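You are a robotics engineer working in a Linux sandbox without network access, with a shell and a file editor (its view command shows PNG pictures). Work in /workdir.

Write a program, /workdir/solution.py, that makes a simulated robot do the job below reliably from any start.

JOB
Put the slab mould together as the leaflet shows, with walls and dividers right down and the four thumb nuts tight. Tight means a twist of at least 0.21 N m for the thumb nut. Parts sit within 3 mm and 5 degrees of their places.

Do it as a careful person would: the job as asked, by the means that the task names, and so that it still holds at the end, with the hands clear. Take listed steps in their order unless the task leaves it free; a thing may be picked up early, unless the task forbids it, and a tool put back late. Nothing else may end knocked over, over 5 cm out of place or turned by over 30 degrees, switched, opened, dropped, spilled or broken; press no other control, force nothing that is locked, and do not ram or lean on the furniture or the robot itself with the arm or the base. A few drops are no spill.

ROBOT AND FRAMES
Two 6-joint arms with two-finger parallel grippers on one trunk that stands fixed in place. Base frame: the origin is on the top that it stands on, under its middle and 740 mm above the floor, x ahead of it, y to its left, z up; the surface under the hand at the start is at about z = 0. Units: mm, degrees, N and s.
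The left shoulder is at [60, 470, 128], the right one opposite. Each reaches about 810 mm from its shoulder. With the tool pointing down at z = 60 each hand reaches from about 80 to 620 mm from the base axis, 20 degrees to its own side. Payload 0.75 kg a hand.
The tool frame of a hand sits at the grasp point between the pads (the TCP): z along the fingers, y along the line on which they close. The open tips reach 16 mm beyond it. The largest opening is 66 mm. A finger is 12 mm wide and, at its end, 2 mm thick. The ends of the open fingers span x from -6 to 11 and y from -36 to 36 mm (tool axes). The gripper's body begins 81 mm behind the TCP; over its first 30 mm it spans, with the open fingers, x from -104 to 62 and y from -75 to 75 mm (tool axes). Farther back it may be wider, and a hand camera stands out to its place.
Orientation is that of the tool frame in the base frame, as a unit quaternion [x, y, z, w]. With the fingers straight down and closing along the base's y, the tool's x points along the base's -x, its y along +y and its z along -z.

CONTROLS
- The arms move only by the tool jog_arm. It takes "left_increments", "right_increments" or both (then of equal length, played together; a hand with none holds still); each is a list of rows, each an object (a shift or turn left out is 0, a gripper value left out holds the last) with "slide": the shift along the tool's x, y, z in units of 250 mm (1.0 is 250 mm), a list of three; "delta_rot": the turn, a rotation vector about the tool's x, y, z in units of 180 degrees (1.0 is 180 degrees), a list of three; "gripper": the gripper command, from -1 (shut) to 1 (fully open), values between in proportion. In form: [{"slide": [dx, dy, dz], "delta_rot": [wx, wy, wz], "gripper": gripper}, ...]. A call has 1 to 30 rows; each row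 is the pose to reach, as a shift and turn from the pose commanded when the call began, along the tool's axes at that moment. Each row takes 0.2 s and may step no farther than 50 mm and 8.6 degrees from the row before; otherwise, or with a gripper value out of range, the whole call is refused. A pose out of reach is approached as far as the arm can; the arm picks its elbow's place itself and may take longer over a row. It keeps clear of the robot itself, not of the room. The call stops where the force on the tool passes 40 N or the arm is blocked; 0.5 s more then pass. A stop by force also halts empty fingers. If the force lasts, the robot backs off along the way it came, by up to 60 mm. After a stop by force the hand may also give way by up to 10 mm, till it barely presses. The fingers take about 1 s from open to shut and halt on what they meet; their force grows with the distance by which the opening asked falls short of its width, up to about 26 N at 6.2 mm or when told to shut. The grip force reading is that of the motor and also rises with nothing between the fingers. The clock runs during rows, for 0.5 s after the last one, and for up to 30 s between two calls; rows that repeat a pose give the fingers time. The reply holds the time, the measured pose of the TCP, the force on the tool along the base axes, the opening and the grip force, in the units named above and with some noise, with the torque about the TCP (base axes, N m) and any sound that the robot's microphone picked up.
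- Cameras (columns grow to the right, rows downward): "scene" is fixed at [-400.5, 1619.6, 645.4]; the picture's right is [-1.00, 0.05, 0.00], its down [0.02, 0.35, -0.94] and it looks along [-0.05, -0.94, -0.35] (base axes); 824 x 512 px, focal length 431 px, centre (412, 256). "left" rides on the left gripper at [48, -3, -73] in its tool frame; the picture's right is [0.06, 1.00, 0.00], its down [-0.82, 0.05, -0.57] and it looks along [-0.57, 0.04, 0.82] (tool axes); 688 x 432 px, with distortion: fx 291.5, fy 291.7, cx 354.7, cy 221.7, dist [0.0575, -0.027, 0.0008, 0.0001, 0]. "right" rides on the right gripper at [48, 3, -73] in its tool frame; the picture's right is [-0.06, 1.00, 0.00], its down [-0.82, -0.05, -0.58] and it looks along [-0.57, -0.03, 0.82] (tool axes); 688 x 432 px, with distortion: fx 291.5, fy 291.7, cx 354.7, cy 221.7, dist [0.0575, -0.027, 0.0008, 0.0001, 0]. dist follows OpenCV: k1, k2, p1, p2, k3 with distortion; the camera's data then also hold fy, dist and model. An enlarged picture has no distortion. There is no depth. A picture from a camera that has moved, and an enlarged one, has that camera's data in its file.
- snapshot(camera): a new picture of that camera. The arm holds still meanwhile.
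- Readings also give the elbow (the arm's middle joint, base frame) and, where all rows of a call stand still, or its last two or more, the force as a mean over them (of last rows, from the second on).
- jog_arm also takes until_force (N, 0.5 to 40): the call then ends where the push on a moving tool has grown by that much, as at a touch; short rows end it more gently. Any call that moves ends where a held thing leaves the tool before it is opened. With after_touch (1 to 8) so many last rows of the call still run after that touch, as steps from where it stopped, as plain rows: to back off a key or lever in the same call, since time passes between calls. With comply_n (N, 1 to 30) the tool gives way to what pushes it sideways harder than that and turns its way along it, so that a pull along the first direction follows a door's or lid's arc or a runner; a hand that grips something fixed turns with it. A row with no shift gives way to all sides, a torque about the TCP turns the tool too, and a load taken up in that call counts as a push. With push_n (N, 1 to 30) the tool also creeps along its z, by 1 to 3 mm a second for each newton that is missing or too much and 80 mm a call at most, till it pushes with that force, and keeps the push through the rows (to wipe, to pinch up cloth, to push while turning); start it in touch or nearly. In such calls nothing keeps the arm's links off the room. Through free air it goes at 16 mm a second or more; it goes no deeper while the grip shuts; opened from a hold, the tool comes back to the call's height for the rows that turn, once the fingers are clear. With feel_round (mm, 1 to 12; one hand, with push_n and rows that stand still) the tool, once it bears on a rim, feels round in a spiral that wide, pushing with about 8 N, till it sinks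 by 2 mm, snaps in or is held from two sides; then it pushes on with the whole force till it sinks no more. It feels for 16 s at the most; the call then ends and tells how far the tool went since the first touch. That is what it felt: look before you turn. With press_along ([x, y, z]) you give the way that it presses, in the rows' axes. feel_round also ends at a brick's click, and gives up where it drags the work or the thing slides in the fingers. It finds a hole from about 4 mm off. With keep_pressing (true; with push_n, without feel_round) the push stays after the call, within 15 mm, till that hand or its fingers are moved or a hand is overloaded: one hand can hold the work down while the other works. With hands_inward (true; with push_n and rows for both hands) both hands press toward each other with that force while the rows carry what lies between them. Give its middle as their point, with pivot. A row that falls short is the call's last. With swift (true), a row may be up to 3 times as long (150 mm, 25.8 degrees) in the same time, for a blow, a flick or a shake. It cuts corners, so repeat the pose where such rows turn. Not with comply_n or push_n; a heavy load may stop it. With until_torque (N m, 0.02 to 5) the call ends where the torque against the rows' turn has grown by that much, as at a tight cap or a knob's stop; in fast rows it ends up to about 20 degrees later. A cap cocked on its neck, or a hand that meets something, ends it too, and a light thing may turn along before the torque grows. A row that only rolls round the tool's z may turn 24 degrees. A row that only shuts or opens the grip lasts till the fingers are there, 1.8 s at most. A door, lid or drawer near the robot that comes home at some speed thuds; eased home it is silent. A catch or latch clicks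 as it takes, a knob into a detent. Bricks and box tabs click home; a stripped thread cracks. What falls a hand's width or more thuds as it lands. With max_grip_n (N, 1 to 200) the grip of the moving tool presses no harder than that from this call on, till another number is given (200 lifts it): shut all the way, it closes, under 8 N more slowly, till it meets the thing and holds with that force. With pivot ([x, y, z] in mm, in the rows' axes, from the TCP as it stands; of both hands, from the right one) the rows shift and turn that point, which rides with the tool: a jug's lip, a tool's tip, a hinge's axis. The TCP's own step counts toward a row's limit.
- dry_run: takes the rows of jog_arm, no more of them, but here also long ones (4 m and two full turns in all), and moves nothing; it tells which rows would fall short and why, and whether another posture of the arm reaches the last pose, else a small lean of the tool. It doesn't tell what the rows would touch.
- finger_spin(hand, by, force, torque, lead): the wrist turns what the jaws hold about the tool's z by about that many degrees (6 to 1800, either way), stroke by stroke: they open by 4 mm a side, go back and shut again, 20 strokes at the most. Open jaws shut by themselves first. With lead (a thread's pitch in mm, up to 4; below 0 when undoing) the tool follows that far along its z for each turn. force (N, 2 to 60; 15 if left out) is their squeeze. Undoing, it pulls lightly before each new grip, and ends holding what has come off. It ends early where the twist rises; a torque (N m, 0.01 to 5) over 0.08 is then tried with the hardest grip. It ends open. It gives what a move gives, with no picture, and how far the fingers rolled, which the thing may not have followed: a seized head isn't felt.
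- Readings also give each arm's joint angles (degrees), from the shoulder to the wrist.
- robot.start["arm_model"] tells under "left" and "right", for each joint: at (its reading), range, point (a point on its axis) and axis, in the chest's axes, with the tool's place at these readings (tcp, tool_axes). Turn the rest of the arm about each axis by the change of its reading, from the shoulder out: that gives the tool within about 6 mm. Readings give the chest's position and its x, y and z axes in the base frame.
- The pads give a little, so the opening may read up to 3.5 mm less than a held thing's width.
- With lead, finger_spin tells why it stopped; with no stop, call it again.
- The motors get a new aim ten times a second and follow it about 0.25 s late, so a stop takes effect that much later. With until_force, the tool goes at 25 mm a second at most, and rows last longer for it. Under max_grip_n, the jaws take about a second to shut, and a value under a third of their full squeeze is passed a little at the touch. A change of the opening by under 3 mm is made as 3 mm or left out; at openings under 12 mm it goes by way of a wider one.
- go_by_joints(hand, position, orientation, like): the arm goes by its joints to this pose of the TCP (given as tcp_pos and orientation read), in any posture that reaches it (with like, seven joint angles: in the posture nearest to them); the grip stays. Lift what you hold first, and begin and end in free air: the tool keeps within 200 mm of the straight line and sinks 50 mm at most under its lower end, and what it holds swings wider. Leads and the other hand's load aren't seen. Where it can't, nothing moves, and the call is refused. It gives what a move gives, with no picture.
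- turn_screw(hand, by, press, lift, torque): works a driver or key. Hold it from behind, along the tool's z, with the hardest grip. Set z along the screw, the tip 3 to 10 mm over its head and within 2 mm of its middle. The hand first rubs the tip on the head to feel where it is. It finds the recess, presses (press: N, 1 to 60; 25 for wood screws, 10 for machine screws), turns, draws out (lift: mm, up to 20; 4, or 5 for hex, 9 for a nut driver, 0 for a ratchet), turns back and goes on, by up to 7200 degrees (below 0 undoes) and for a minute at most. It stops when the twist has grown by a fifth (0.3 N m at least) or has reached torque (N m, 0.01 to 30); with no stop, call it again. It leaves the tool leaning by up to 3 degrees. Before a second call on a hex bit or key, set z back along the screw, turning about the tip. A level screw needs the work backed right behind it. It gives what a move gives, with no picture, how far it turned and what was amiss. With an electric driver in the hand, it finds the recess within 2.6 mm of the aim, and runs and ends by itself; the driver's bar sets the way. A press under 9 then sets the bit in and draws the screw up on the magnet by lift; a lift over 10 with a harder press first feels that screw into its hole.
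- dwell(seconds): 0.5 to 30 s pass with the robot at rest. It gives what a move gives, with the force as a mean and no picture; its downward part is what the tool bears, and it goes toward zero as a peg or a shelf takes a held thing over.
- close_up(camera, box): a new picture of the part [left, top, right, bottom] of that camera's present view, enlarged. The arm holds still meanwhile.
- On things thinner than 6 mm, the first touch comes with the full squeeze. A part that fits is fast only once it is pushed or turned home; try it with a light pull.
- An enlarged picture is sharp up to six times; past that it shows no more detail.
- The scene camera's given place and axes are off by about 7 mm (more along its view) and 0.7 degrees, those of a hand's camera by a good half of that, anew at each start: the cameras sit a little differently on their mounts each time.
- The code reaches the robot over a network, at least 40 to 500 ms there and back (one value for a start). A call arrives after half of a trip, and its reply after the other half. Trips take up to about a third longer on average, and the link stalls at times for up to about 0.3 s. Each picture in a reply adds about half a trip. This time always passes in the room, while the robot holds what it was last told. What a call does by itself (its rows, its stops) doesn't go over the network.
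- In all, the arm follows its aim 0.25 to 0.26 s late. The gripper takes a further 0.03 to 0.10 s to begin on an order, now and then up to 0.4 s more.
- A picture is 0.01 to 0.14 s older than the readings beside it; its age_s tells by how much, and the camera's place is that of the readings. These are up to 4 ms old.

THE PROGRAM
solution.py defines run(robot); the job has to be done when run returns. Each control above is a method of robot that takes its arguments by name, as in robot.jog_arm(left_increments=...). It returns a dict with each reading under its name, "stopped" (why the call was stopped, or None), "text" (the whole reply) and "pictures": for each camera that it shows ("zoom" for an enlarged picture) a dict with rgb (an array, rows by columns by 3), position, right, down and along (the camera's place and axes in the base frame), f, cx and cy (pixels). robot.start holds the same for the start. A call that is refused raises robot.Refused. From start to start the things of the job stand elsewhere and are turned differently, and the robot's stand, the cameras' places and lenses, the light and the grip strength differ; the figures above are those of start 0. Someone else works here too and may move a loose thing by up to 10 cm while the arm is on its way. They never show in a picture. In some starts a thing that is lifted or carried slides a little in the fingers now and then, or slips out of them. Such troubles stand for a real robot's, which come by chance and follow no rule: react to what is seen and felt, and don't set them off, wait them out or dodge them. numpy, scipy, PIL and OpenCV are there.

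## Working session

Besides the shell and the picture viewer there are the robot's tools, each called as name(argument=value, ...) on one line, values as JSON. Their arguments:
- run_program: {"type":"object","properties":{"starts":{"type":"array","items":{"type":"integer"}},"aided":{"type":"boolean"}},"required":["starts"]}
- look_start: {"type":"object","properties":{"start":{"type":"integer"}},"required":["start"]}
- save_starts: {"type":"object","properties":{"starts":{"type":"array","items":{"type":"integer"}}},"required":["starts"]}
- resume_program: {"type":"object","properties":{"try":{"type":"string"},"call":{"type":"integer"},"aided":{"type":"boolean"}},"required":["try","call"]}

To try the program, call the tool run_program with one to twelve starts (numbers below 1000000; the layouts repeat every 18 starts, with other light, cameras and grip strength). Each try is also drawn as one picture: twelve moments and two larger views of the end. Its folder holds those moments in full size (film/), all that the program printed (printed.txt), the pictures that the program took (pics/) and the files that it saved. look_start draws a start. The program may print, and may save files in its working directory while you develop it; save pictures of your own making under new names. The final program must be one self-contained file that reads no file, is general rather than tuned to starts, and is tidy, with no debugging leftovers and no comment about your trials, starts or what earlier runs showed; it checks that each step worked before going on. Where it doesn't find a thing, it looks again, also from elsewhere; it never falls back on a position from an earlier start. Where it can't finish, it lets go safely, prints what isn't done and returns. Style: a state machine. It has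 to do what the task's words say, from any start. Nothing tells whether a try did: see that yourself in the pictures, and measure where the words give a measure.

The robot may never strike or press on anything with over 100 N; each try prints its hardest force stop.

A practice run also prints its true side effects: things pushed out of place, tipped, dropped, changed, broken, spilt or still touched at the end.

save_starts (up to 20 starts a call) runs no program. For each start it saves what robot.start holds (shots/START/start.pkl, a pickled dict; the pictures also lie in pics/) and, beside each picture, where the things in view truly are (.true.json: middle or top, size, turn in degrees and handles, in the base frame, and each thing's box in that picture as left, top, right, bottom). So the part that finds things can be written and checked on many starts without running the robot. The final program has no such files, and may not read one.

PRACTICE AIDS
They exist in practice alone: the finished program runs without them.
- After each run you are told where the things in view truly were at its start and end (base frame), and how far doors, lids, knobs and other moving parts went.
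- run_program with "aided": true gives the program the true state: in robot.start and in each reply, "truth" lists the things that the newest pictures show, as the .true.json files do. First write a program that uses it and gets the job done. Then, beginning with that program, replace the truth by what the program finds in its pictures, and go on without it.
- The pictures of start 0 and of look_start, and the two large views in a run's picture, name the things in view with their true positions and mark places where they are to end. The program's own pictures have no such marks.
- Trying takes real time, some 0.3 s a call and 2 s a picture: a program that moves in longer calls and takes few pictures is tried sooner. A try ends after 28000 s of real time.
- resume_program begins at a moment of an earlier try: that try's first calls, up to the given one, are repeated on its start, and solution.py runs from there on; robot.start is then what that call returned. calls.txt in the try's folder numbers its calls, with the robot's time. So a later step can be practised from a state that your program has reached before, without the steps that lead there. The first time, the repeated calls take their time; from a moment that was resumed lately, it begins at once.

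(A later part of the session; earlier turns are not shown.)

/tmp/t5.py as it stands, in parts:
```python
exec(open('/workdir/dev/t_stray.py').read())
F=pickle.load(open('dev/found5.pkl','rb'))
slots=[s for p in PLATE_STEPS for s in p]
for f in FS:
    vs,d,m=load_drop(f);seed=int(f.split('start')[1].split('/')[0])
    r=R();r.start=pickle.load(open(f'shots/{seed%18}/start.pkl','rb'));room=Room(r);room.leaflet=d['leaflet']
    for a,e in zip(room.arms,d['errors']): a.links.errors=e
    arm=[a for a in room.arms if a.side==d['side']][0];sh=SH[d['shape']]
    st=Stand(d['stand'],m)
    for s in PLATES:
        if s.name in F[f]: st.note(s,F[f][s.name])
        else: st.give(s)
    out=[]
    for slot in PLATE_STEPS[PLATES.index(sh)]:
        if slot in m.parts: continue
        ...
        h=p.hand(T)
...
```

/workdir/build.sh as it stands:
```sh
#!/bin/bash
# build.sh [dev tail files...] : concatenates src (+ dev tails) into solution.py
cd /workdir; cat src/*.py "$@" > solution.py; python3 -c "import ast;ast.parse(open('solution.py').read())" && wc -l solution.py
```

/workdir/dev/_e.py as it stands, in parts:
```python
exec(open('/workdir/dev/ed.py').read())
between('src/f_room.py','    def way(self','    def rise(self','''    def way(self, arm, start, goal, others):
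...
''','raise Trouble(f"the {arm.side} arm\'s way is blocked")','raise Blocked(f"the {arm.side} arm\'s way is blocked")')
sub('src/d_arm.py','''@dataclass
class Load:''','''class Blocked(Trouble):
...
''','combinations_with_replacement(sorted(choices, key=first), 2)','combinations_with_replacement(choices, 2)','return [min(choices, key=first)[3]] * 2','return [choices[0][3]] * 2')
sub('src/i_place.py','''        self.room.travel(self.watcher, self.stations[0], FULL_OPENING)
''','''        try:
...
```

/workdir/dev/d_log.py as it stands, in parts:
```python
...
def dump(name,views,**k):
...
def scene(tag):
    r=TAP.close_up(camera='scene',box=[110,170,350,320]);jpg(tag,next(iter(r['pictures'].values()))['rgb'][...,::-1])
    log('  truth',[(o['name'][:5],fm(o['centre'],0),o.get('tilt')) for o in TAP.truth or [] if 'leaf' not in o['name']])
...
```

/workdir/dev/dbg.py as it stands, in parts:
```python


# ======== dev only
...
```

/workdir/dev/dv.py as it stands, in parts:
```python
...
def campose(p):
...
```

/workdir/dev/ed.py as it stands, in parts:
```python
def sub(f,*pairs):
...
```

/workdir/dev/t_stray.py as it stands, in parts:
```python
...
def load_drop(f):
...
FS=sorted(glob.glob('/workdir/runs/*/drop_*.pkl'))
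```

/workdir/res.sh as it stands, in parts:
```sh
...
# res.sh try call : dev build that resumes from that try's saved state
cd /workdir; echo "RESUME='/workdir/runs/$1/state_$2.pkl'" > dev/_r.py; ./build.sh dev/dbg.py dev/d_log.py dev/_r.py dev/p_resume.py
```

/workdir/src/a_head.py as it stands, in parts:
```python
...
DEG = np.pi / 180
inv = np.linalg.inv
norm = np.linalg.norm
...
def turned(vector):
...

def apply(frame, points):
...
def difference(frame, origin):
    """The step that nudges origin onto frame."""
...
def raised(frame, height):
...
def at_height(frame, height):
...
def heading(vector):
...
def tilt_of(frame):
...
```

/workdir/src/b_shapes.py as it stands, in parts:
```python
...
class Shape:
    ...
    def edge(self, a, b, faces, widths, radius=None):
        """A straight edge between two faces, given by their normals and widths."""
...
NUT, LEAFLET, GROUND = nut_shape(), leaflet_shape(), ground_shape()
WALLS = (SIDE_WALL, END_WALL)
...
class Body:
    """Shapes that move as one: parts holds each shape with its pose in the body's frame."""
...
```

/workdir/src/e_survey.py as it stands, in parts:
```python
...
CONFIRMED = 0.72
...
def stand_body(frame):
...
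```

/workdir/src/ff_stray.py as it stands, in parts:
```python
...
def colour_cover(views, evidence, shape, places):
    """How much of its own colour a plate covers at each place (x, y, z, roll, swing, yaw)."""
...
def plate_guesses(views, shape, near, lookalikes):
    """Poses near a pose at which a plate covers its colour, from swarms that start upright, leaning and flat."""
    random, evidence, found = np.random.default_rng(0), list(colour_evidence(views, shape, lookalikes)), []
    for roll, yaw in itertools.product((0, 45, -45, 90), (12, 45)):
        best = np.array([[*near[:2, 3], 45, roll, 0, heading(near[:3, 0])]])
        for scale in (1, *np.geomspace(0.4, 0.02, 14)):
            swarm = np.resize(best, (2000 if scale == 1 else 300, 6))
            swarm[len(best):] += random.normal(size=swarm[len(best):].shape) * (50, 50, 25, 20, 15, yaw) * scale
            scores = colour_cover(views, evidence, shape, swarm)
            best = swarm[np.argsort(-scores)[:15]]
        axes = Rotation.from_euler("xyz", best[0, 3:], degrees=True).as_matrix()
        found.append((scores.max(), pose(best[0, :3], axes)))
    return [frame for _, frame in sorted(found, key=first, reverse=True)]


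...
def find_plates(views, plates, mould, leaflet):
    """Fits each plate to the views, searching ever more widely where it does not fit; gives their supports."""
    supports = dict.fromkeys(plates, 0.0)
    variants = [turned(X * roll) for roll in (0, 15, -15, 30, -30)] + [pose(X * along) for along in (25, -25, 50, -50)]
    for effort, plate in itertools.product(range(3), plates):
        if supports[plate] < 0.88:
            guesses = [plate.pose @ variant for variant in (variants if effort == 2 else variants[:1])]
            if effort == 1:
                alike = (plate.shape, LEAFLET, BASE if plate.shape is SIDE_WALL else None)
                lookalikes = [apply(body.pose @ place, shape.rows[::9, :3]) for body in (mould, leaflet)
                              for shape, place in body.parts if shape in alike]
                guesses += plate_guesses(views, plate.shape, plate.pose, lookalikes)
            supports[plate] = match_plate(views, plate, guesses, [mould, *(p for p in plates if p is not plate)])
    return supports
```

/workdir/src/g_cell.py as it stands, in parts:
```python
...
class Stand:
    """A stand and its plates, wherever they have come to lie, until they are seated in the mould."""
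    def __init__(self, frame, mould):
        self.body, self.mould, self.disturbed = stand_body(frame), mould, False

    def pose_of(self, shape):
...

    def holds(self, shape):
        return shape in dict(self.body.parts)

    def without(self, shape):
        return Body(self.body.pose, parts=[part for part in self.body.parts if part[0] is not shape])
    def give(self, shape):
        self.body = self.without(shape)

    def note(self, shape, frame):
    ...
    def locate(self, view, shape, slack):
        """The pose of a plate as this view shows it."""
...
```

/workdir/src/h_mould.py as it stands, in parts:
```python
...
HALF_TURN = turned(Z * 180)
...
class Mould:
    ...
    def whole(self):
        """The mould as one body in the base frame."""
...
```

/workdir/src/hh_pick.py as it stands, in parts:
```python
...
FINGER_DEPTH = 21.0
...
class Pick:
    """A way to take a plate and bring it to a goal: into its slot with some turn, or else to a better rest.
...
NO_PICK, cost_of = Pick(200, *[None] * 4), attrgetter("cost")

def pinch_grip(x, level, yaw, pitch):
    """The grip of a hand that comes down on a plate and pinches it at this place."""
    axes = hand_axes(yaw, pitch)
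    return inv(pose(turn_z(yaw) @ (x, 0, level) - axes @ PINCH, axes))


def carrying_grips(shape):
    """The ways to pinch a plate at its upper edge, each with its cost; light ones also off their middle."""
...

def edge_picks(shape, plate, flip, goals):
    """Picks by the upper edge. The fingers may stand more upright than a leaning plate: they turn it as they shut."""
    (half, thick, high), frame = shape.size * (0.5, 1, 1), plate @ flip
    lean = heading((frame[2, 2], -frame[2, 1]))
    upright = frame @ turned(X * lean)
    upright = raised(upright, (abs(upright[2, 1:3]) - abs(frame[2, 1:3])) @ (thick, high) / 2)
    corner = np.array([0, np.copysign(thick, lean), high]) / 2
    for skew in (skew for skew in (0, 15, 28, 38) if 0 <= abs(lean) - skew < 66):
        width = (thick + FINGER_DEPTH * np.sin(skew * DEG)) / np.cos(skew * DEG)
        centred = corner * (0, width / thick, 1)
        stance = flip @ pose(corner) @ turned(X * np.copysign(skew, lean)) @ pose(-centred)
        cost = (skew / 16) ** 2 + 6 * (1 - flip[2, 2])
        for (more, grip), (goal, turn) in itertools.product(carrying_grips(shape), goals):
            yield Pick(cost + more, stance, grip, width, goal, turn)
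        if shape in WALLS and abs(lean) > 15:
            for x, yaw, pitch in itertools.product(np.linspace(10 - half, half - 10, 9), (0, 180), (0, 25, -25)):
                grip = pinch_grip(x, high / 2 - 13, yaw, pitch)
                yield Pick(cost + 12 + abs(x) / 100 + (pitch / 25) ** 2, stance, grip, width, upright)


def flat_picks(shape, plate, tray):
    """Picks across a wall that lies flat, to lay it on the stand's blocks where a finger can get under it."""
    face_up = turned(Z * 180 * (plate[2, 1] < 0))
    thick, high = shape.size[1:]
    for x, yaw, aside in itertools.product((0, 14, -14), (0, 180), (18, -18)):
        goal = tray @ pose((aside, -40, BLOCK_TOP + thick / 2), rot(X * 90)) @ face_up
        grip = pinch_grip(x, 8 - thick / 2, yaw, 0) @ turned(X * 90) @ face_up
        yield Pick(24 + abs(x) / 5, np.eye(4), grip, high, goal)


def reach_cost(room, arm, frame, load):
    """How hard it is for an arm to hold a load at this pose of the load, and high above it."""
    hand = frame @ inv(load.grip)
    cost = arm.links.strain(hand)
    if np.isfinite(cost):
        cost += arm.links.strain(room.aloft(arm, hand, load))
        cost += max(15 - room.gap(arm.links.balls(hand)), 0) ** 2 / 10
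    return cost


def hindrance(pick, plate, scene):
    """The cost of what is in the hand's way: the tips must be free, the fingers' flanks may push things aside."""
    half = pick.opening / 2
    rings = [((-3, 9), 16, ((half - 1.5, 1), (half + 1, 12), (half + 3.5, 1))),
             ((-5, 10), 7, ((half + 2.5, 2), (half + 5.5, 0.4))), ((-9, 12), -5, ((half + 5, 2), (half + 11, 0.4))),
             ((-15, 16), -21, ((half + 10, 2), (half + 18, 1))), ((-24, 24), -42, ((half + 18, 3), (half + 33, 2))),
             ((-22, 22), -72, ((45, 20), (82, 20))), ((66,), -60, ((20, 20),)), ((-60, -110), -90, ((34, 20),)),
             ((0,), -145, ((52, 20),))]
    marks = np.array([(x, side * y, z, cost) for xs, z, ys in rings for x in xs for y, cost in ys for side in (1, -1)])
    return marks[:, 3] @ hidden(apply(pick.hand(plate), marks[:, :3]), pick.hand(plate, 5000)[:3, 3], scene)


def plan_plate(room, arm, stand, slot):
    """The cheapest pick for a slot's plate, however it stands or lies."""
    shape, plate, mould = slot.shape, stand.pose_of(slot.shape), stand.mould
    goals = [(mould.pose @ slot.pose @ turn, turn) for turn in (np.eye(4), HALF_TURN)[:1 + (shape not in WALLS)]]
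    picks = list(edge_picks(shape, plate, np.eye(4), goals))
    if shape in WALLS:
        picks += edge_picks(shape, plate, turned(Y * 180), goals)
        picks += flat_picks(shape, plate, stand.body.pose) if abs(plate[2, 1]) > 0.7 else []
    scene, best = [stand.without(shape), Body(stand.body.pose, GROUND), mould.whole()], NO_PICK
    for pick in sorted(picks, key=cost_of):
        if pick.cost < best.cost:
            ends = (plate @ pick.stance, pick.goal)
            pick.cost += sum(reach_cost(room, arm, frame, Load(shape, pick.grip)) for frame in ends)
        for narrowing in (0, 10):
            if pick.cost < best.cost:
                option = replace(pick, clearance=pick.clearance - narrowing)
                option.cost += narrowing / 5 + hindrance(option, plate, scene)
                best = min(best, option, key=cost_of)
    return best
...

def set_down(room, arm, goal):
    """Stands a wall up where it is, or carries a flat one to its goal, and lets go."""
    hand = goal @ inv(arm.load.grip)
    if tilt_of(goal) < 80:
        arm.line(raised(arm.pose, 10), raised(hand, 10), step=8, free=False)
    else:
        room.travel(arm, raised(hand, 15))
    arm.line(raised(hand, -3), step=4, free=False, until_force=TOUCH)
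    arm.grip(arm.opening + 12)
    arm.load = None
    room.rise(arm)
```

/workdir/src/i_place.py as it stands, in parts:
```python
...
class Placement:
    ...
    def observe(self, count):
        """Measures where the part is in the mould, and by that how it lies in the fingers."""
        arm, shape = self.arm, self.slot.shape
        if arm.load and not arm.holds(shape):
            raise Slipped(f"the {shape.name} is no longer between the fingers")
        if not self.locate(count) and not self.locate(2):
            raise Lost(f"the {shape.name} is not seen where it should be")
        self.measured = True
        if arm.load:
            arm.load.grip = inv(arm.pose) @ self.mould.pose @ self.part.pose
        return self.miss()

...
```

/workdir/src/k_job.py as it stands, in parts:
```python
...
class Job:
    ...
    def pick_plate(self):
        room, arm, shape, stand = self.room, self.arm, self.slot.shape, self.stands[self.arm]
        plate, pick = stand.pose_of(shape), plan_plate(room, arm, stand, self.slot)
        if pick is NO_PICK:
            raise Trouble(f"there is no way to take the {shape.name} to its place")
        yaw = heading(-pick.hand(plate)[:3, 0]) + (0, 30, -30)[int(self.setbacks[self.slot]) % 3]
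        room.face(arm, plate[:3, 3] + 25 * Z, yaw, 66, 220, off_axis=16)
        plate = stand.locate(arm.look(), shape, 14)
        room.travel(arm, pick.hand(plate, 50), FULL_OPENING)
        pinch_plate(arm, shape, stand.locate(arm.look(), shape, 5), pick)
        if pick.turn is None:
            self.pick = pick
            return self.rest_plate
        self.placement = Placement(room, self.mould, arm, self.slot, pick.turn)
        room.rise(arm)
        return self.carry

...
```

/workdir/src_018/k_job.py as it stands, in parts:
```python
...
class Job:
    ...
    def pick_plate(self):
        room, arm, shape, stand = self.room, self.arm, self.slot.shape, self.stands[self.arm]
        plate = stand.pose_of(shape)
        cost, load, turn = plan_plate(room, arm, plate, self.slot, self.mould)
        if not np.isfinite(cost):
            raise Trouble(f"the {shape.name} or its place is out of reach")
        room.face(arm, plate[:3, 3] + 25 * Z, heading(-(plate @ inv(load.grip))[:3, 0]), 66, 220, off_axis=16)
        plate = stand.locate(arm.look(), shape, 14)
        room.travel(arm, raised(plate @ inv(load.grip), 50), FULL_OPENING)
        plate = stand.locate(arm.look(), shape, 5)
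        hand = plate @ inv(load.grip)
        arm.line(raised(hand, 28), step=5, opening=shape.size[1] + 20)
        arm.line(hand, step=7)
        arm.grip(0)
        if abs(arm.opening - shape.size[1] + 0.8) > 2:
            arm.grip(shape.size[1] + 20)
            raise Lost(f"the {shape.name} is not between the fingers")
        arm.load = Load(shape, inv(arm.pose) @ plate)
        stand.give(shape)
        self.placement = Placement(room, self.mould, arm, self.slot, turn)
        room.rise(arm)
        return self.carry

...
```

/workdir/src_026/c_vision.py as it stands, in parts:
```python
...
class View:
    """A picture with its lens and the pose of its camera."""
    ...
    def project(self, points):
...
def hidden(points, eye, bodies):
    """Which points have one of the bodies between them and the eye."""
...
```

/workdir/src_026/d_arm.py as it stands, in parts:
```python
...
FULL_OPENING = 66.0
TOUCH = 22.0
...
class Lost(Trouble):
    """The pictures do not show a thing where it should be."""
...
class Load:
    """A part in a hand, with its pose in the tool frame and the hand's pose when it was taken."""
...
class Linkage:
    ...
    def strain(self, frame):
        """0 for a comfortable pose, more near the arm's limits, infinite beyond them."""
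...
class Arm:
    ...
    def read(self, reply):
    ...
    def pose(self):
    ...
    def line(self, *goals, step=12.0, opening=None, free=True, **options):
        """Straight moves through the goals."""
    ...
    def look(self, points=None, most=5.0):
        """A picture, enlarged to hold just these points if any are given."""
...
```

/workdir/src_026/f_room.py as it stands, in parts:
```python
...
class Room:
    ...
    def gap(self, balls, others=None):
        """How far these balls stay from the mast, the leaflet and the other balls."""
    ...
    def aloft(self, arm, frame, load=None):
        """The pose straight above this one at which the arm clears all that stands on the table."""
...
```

View /workdir/v/a.jpg

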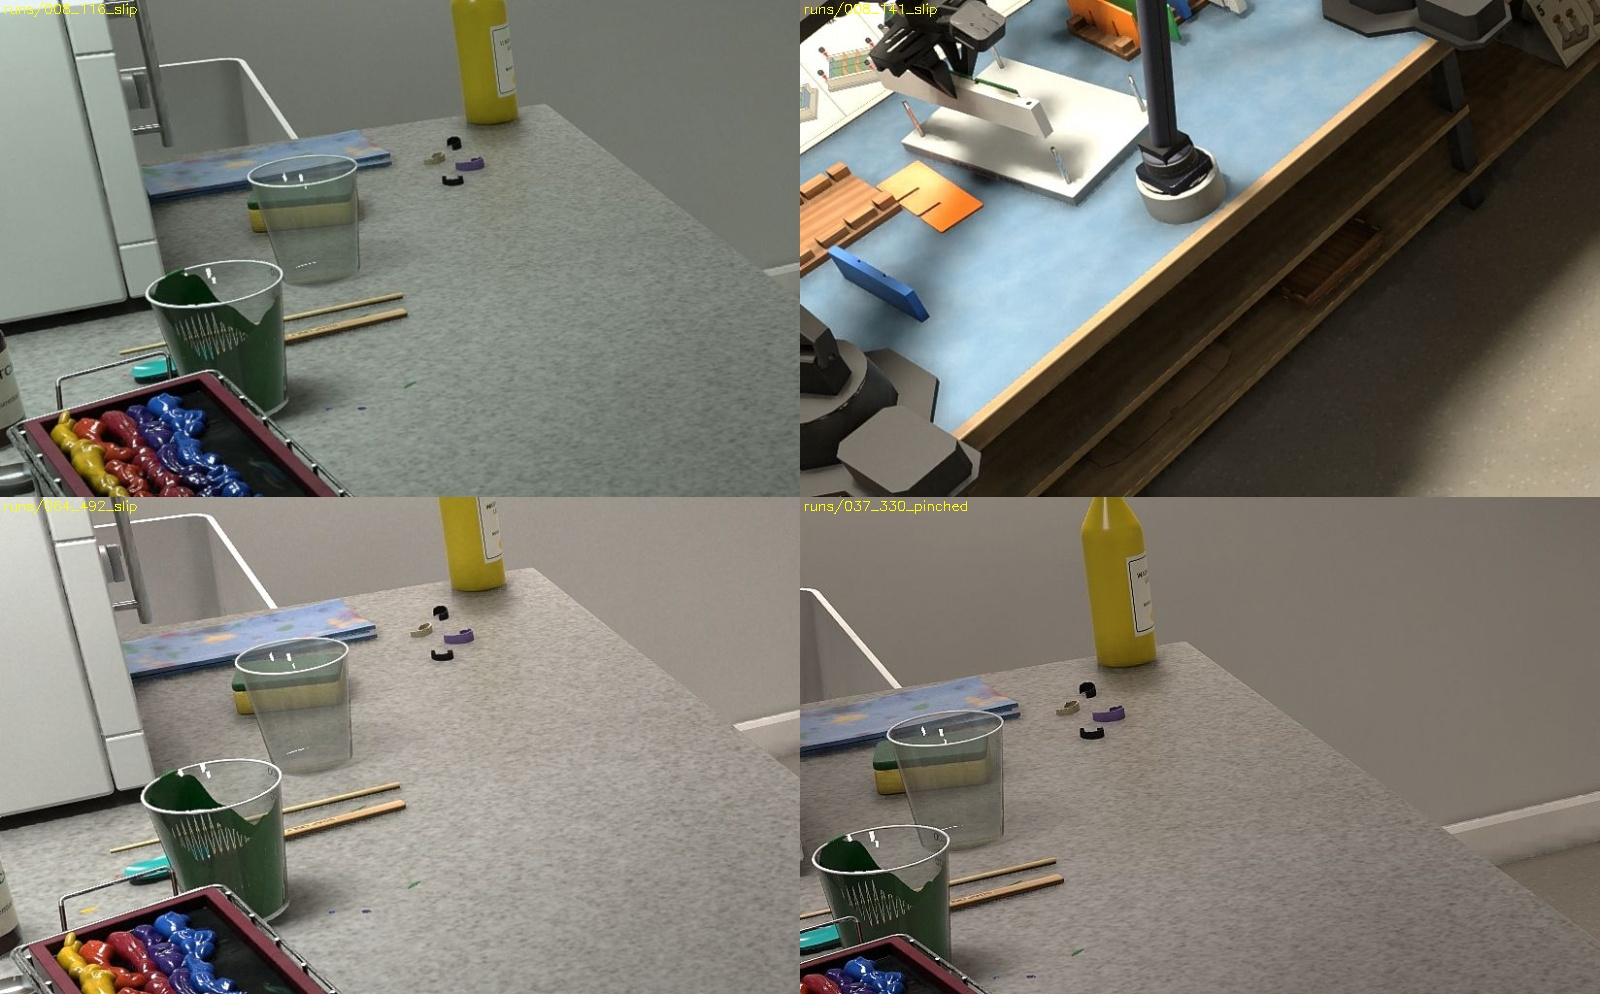

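```bash
cd /workdir && python3 - <<'E'
exec(open('dev/ed.py').read())
# holds: a wide reading is not a slip
sub('src/d_arm.py','''    def holds(self, shape):
        """Whether the shut fingers stand as far apart as this part is thick."""
        return 0.975 * shape.size[1] - 2.8 < self.opening < shape.size[1] + 1.2
''','''    def holds(self, shape, excess=1.2):
        """Whether the shut fingers stand as far apart as this part is thick."""
        return 0.975 * shape.size[1] - 2.8 < self.opening < shape.size[1] + excess
''')
sub('src/i_place.py','if arm.load and not arm.holds(shape):','if arm.load and not arm.holds(shape, FULL_OPENING):')
# search: only the stray is sought far and wide, and not beyond a throw
sub('src/ff_stray.py','''            scores = colour_cover(views, evidence, shape, swarm)
''','''            too_far = np.maximum(norm(swarm[:, :2] - near[:2, 3], axis=1) - 190, 0)
            scores = colour_cover(views, evidence, shape, swarm) - 200 * too_far
''','''    """Fits each plate to the views, searching ever more widely where it does not fit; gives their supports."""
''','''    """Fits each plate to the views, searching ever more widely for the first one; gives their supports."""
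''','''            if effort == 1:
''','''            if effort == 1 and plate is plates[0]:
''')
sub('src/g_cell.py','''self.body, self.mould, self.disturbed = stand_body(frame), mould, False''','''self.body, self.mould, self.disturbed, self.attempts = stand_body(frame), mould, False, []''',
'''        self.body = self.without(shape)
''','''        self.body, self.attempts = self.without(shape), []
''')
between('src/hh_pick.py','def edge_picks(','def flat_picks(','''def hindrance(pick, shape, plate, scene):
    """The cost of what is in the hand's way: nothing may get between the tips, but their flanks may push things."""
    half = pick.opening / 2
    between = [(y, 3) for y in np.arange(half - 1.5, shape.size[1] / 2 - 2, -2.5)]
    rings = [((-3, 9), 16, (*between, (half + 1, 12), (half + 3.5, 1))),
             ((-5, 10), 7, ((half + 2.5, 2), (half + 5.5, 0.4))), ((-9, 12), -5, ((half + 5, 2), (half + 11, 0.4))),
             ((-15, 16), -21, ((half + 10, 2), (half + 18, 1))), ((-24, 24), -42, ((half + 18, 3), (half + 33, 2))),
             ((-22, 22), -72, ((45, 20), (82, 20))), ((66,), -60, ((20, 20),)), ((-60, -110), -90, ((34, 20),)),
             ((0,), -145, ((52, 20),))]
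    marks = np.array([(x, side * y, z, cost) for xs, z, ys in rings for x in xs for y, cost in ys for side in (1, -1)])
    return marks[:, 3] @ hidden(apply(pick.hand(plate), marks[:, :3]), pick.hand(plate, 5000)[:3, 3], scene)


def roomiest(shape, frame, scene):
    """Where to stand a wall up so that the fingers can get at its middle, and whether that is any gain."""
    (thick, high), lean = shape.size[1:], lean_of(frame)
    upright = frame @ turned(X * lean)
    upright = raised(upright, (abs(upright[2, 1:3]) - abs(frame[2, 1:3])) @ (thick, high) / 2)
    middle = Pick(0, np.eye(4), pinch_grip(0, high / 2 - 13, 0, 0), thick, None)
    shift = min((0, 5, -5, 10, -10, 14, -14), key=lambda y: hindrance(middle, shape, upright @ pose(Y * y), scene))
    return upright @ pose(Y * shift), shift != 0 or abs(lean) > 15


def edge_picks(shape, plate, flip, goals, scene):
    """Picks by the upper edge. The fingers may stand more upright than a leaning plate: they turn it as they shut."""
    (half, thick, high), lean = shape.size * (0.5, 1, 1), lean_of(plate @ flip)
    rest, better = roomiest(shape, plate @ flip, scene)
    corner = np.array([0, np.copysign(thick, lean), high]) / 2
    for skew in (skew for skew in (0, 15, 28, 38) if 0 <= abs(lean) - skew < 66):
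        width = (thick + FINGER_DEPTH * np.sin(skew * DEG)) / np.cos(skew * DEG)
        centred = corner * (0, width / thick, 1)
        stance = flip @ pose(corner) @ turned(X * np.copysign(skew, lean)) @ pose(-centred)
        cost = (skew / 16) ** 2 + 6 * (1 - flip[2, 2])
        for (more, grip), (goal, turn) in itertools.product(carrying_grips(shape), goals):
            yield Pick(cost + more, stance, grip, width, goal, turn)
        if shape in WALLS and better:
            for x, yaw, pitch in itertools.product(np.linspace(8 - half, half - 8, 11), (0, 180), (0, 25, -25)):
                grip = pinch_grip(x, high / 2 - 13, yaw, pitch)
                yield Pick(cost + 12 + abs(x) / 100 + (pitch / 25) ** 2, stance, grip, width, rest)


''')
between('src/hh_pick.py','def reach_cost(','def set_down(','''def reach_cost(room, arm, frame, load):
    """How hard it is for an arm to hold a load at this pose of the load, and high above it."""
    hand = frame @ inv(load.grip)
    cost = arm.links.strain(hand)
    if np.isfinite(cost):
        balls = arm.links.balls(hand)
        own = norm(balls[:10, :2] - arm.links.shoulder[:2], axis=1) - balls[:10, 3] - 75
        cost += arm.links.strain(room.aloft(arm, hand, load)) + max(15 - min(room.gap(balls), *own), 0) ** 2 / 10
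    return cost


def plan_plate(room, arm, stand, slot):
    """The cheapest pick for a slot's plate, however it stands or lies, and unlike those that have failed."""
    shape, plate, mould = slot.shape, stand.pose_of(slot.shape), stand.mould
    scene, best = [stand.without(shape), Body(stand.body.pose, GROUND), mould.whole()], NO_PICK
    goals = [(mould.pose @ slot.pose @ turn, turn) for turn in (np.eye(4), HALF_TURN)[:1 + (shape not in WALLS)]]
    picks = list(edge_picks(shape, plate, np.eye(4), goals, scene))
    if shape in WALLS:
        picks += edge_picks(shape, plate, turned(Y * 180), goals, scene)
        picks += flat_picks(shape, plate, stand.body.pose) if abs(plate[2, 1]) > 0.7 else []
    for pick in sorted(picks, key=cost_of):
        if pick.cost < best.cost:
            ends = (plate @ pick.stance, pick.goal)
            pick.cost += sum(reach_cost(room, arm, frame, Load(shape, pick.grip)) for frame in ends)
            pick.cost += sum(7 for hand in stand.attempts if norm(difference(pick.hand(plate), hand)) < 28)
        for narrowing in (0, 10, 14):
            if pick.cost < best.cost:
                option = replace(pick, clearance=pick.clearance - narrowing)
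                option.cost += (narrowing / 7) ** 2 + hindrance(option, shape, plate, scene)
                best = min(best, option, key=cost_of)
    return best


def pinch_plate(arm, shape, plate, pick):
    """Brings the fingers in on both sides of a plate and shuts them; one that is gripped askew has to swing free."""
    hand = pick.hand(plate)
    arm.line(pick.hand(plate, 28), step=5, opening=pick.opening)
    if arm.line(hand, step=5, free=False, until_force=TOUCH):
        arm.grip(0)
    load = Load(shape, inv(arm.pose) @ hand @ pick.grip, arm.pose)
    if pick.width > shape.size[1] and arm.opening < pick.width + 1.2 and not arm.holds(shape, 2.2):
        arm.line(raised(load.source, 10), raised(load.source, 2), step=4, free=False)
    if not arm.holds(shape, 2.2):
        arm.grip(pick.opening)
        arm.line(pick.hand(plate, 35), step=5, free=False)
        raise Lost(f"the {shape.name} is not alone between the fingers")
    arm.load = load


''')
sub('src/hh_pick.py','def pinch_grip(','''def lean_of(frame):
    """How far a plate is rolled about its length from upright."""
    return heading((frame[2, 2], -frame[2, 1]))


def pinch_grip(''')
sub('src/k_job.py','''        pinch_plate(arm, shape, stand.locate(arm.look(), shape, 5), pick)
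''','''        plate = stand.locate(arm.look(), shape, 5)
        stand.attempts.append(pick.hand(plate))
        pinch_plate(arm, shape, plate, pick)
        stand.attempts.pop()
''')
sub('src/g_cell.py','self.attempts','self.failures')
sub('src/hh_pick.py','stand.attempts','stand.failures')
sub('src/k_job.py','stand.attempts','stand.failures')
sub('dev/d_log.py',"r=TAP.close_up(camera='scene',box=[110,170,350,320]);","v=View(START['pictures']['scene'],campose(START['pictures']['scene']));px=v.project([(x,y,z) for x in(150,450) for y in(-400,450) for z in(0,150)]);lo,hi=px.min(0),px.max(0);w=min(max((hi-lo)/v.size),1)*v.size;c=np.clip((lo+hi-w)/2,0,v.size-w);r=TAP.close_up(camera='scene',box=[int(x) for x in(*c,*(c+w))]);")
E
python3 dev/lint.py; sed -i 's/found5/found3/' /tmp/t5.py; cat > /tmp/t6.py <<'E'
exec(open('/workdir/dev/t_stray.py').read())
OUT={}
for f in FS:
    vs,d,m=load_drop(f);vs=vs[:3];sh=SH[d['shape']];t=time.time()
    st=Stand(d['stand'],m);shapes=[sh]+[SH[n] for n in d['left'] if n!=sh.name]
    B={s:Body(st.pose_of(s),s) for s in shapes};out=[];B[sh].pose=at_height(d['last'],45)
    sups=find_plates(vs,list(B.values()),m.whole(),Body(d['leaflet'],LEAFLET))
    for s in shapes:
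        T=B[s].pose;sup=sups[B[s]]
        tr=min((o for o in d['truth'] if o['name']==s.name),key=lambda o:norm(o['centre']-T[:3,3]))
        out.append('%s s%.2f d%.0f t%.0f/%s'%(s.name[:5],sup,norm(T[:3,3]-tr['centre']),tilt_of(T),tr.get('tilt')))
        if sup<CONFIRMED and s is not sh: B[s].pose=st.pose_of(s)
    print(f[18:27],'%.0fs'%(time.time()-t),' | '.join(out),flush=True);OUT[f]={s.name:b.pose for s,b in B.items()}
pickle.dump(OUT,open('dev/found3.pkl','wb'))
E
python3 /tmp/t6.py; python3 /tmp/t5.py
```

```text
stored only set()
unknown attrs {'least_support', 'width', 'DIRECTIONS', 'half_span', 'clearance', 'ERROR_SPREAD', 'stance'}
start5001 5s side  s0.94 d5 t0/0 | end w s0.82 d4 t0/0 | long  s0.85 d4 t0/0 | short s0.95 d4 t0/0
start5001 5s side  s0.54 d97 t83/0 | end w s0.90 d3 t0/0 | long  s0.68 d3 t3/3 | short s0.58 d3 t3/3
start5003 7s side  s0.86 d3 t0/0 | end w s0.85 d4 t2/7 | long  s0.87 d2 t0/0 | short s0.89 d3 t0/0
start5003 6s side  s0.91 d3 t0/0 | end w s0.84 d3 t0/0 | long  s0.85 d3 t0/0 | short s0.82 d3 t1/0
start5006 4s side  s0.92 d3 t0/0 | end w s0.88 d3 t1/0 | long  s0.91 d3 t8/8 | short s0.90 d3 t8/8
start5006 3s side  s0.88 d3 t42/42 | end w s0.91 d3 t8/7 | long  s0.89 d6 t13/8 | short s0.89 d4 t0/0
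start5008 4s side  s0.86 d2 t36/37 | end w s0.93 d1 t1/0 | long  s0.89 d6 t19/8 | short s0.94 d3 t1/0
start5008 3s side  s0.93 d2 t0/0 | end w s0.89 d2 t0/0 | long  s0.88 d2 t0/0 | short s0.91 d2 t1/0
start5011 6s side  s0.85 d5 t34/42 | end w s0.86 d18 t45/7 | long  s0.88 d7 t7/8 | short s0.87 d5 t4/4
start5011 4s side  s0.91 d7 t90/90 | end w s0.84 d7 t0/0 | long  s0.92 d5 t0/0 | short s0.94 d6 t0/0
start6002 4s end w s0.88 d6 t49/48 | long  s0.89 d5 t8/8 | short s0.90 d5 t7/8
start6002 2s end w s0.88 d7 t91/90 | long  s0.89 d9 t0/0 | short s0.93 d9 t8/8
start6005 6s end w s0.86 d2 t80/100 | long  s0.88 d2 t8/8 | short s0.91 d1 t8/8
start6005 4s end w s0.96 d2 t0/0 | long  s0.94 d2 t0/0 | short s0.90 d2 t0/0
start6009 5s end w s0.93 d5 t1/0 | long  s0.88 d4 t1/0 | short s0.94 d4 t0/0
start6009 4s end w s0.90 d3 t1/0 | long  s0.84 d2 t0/0 | short s0.88 d2 t0/0
start7004 2s long  s0.95 d3 t1/1 | short s0.91 d3 t8/8
start7004 6s long  s0.83 d4 t58/63 | short s0.87 d3 t8/8
start8007 4s short s0.97 d4 t68/68
start8007 4s short s0.97 d2 t91/90
start5001 l side  tilt 0 [-17. -19.  52.] | 1 direct w16 op36 hand tilt 0 x-2 0.0s || 1 direct w16 op36 hand tilt 0 x-2 0.0s
start5001 r side  tilt 83 [48. 73. 10.] | 139 right w37 op43 hand tilt 49 x66 0.5s || 139 right w37 op43 hand tilt 49 x66 0.5s
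start5003 l side  tilt 0 [-18. -10.  50.] | 4 direct w16 op26 hand tilt 10 x-3 0.0s || 3 direct w16 op26 hand tilt 0 x-3 0.0s
start5003 r side  tilt 0 [ -1. -46.  37.] | 0 direct w16 op36 hand tilt 0 x2 0.0s || NONE 0.0s
start5006 l side  tilt 0 [-11.  80.  51.] | 6 direct w16 op22 hand tilt 10 x2 0.1s || 13 right w16 op36 hand tilt 0 x-70 0.1s
start5006 r side  tilt 42 [ 9. 34. 50.] | 10 direct w29 op49 hand tilt 17 x3 0.2s || 9 direct w29 op49 hand tilt 14 x3 0.2s
start5008 l side  tilt 36 [22. 35. 51.] | 9 direct w22 op42 hand tilt 27 x-3 0.2s || 13 right w16 op36 hand tilt 36 x94 0.2s
start5008 r side  tilt 0 [  3. -25.  50.] | 6 direct w16 op36 hand tilt 32 x-1 0.0s || 0 direct w16 op36 hand tilt 0 x3 0.0s
start5011 l side  tilt 34 [-16.  27.  50.] | 13 right w16 op36 hand tilt 34 x-75 0.2s || 13 right w16 op36 hand tilt 34 x-75 0.1s
start5011 r side  tilt 90 [-23. -40.  36.] | 19 right w37 op57 hand tilt 52 x-118 0.4s || 19 right w37 op57 hand tilt 52 x-118 0.5s
start6002 l end w tilt 49 [-75.  69.  42.] | 7 direct w12 op32 hand tilt 43 x-44 0.2s || 12 right w12 op32 hand tilt 49 x-40 0.3s
start6002 r end w tilt 91 [  6. 154.   6.] | 82 flat w50 op56 hand tilt 1 x-16 1.2s || 82 flat w50 op56 hand tilt 1 x-16 1.5s
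start6005 l end w tilt 80 [-89. 113.  42.] | 8 direct w32 op52 hand tilt 38 x3 0.1s || 15 right w18 op38 hand tilt 56 x43 0.3s
start6005 r end w tilt 0 [ 1. 17. 49.] | 2 direct w12 op32 hand tilt 18 x-3 0.0s || 0 direct w12 op32 hand tilt 0 x-2 0.0s
start6009 l end w tilt 1 [-3. 25. 50.] | 0 direct w12 op32 hand tilt 1 x2 0.0s || 4 direct w12 op32 hand tilt 18 x-3 0.0s
start6009 r end w tilt 1 [-19.  72.  50.] | 13 right w12 op32 hand tilt 1 x-60 0.2s || 2 direct w12 op22 hand tilt 1 x2 0.1s
start7004 l long  tilt 1 [-40. 173. 103.] | 0 direct w4 op24 hand tilt 1 x2 0.0s || 3 direct w4 op24 hand tilt 19 x3 0.1s
start7004 r long  tilt 58 [ 65. 143.  14.] | 3 direct w10 op30 hand tilt 43 x17 0.2s || 3 direct w10 op30 hand tilt 43 x17 0.2s
start8007 l short tilt 68 [-20. 148.  14.] | 11 direct w16 op26 hand tilt 40 x-43 0.5s || 11 direct w16 op26 hand tilt 40 x-43 0.4s
start8007 r short tilt 91 [ 67. 208.  12.] | NONE 0.1s || NONE 0.2s
```

```bash
cd /workdir && python3 - <<'E'
exec(open('dev/ed.py').read())
sub('src/hh_pick.py','between = [(y, 3) for','between = [(y, 8) for')
E
python3 /tmp/t5.py | cut -c1-170 | sed -n '5,16p'; ./build.sh dev/dbg.py dev/d_log.py dev/p_fault2.py
```

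```text
start5006 l side  tilt 0 [-11.  80.  51.] | 6 direct w16 op22 hand tilt 10 x2 0.0s || 13 right w16 op36 hand tilt 0 x-70 0.0s
start5006 r side  tilt 42 [ 9. 34. 50.] | 13 right w16 op36 hand tilt 42 x-118 0.1s || 13 right w16 op36 hand tilt 42 x-118 0.3s
start5008 l side  tilt 36 [22. 35. 51.] | 13 right w16 op36 hand tilt 36 x94 0.3s || 13 right w16 op36 hand tilt 36 x94 0.2s
start5008 r side  tilt 0 [  3. -25.  50.] | 6 direct w16 op36 hand tilt 32 x-1 0.0s || 0 direct w16 op36 hand tilt 0 x3 0.0s
start5011 l side  tilt 34 [-16.  27.  50.] | 13 right w16 op36 hand tilt 34 x-75 0.2s || 13 right w16 op36 hand tilt 34 x-75 0.1s
start5011 r side  tilt 90 [-23. -40.  36.] | 19 right w37 op57 hand tilt 52 x-118 0.5s || 19 right w37 op57 hand tilt 52 x-118 0.6s
start6002 l end w tilt 49 [-75.  69.  42.] | 7 direct w12 op32 hand tilt 43 x-44 0.1s || 12 right w12 op32 hand tilt 49 x-40 0.1s
start6002 r end w tilt 91 [  6. 154.   6.] | 117 flat w50 op56 hand tilt 1 x-16 0.7s || 117 flat w50 op56 hand tilt 1 x-16 1.4s
start6005 l end w tilt 80 [-89. 113.  42.] | 8 direct w32 op52 hand tilt 38 x3 0.1s || 15 right w18 op38 hand tilt 56 x43 0.3s
start6005 r end w tilt 0 [ 1. 17. 49.] | 2 direct w12 op32 hand tilt 18 x-3 0.0s || 0 direct w12 op32 hand tilt 0 x-2 0.0s
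start6009 l end w tilt 1 [-3. 25. 50.] | 0 direct w12 op32 hand tilt 1 x2 0.0s || 4 direct w12 op32 hand tilt 18 x-3 0.0s
start6009 r end w tilt 1 [-19.  72.  50.] | 13 right w12 op32 hand tilt 1 x-60 0.1s || 2 direct w12 op22 hand tilt 1 x2 0.1s
2855 solution.py
```

```bash
cd /workdir && python3 - <<'E'
exec(open('dev/ed.py').read())
sub('src/hh_pick.py','rings = [((-3, 9), 16, (*between','rings = [((-3, 9), 14, (*between','pinch_grip(x, 8 - thick / 2, yaw, 0)','pinch_grip(x, 9 - thick / 2, yaw, 0)')
E
python3 /tmp/t5.py | cut -c1-170 | sed -n '10,13p'; ./build.sh dev/dbg.py dev/d_log.py dev/p_fault2.py
```

```text
start5011 r side  tilt 90 [-23. -40.  36.] | 19 right w37 op57 hand tilt 52 x-118 0.4s || 19 right w37 op57 hand tilt 52 x-118 0.5s
start6002 l end w tilt 49 [-75.  69.  42.] | 7 direct w12 op32 hand tilt 43 x-44 0.2s || 12 right w12 op32 hand tilt 49 x-40 0.3s
start6002 r end w tilt 91 [  6. 154.   6.] | 32 flat w50 op56 hand tilt 1 x-2 1.1s || 32 flat w50 op56 hand tilt 1 x-2 1.3s
start6005 l end w tilt 80 [-89. 113.  42.] | 8 direct w32 op52 hand tilt 38 x3 0.1s || 15 right w18 op38 hand tilt 56 x43 0.3s
2855 solution.py
```

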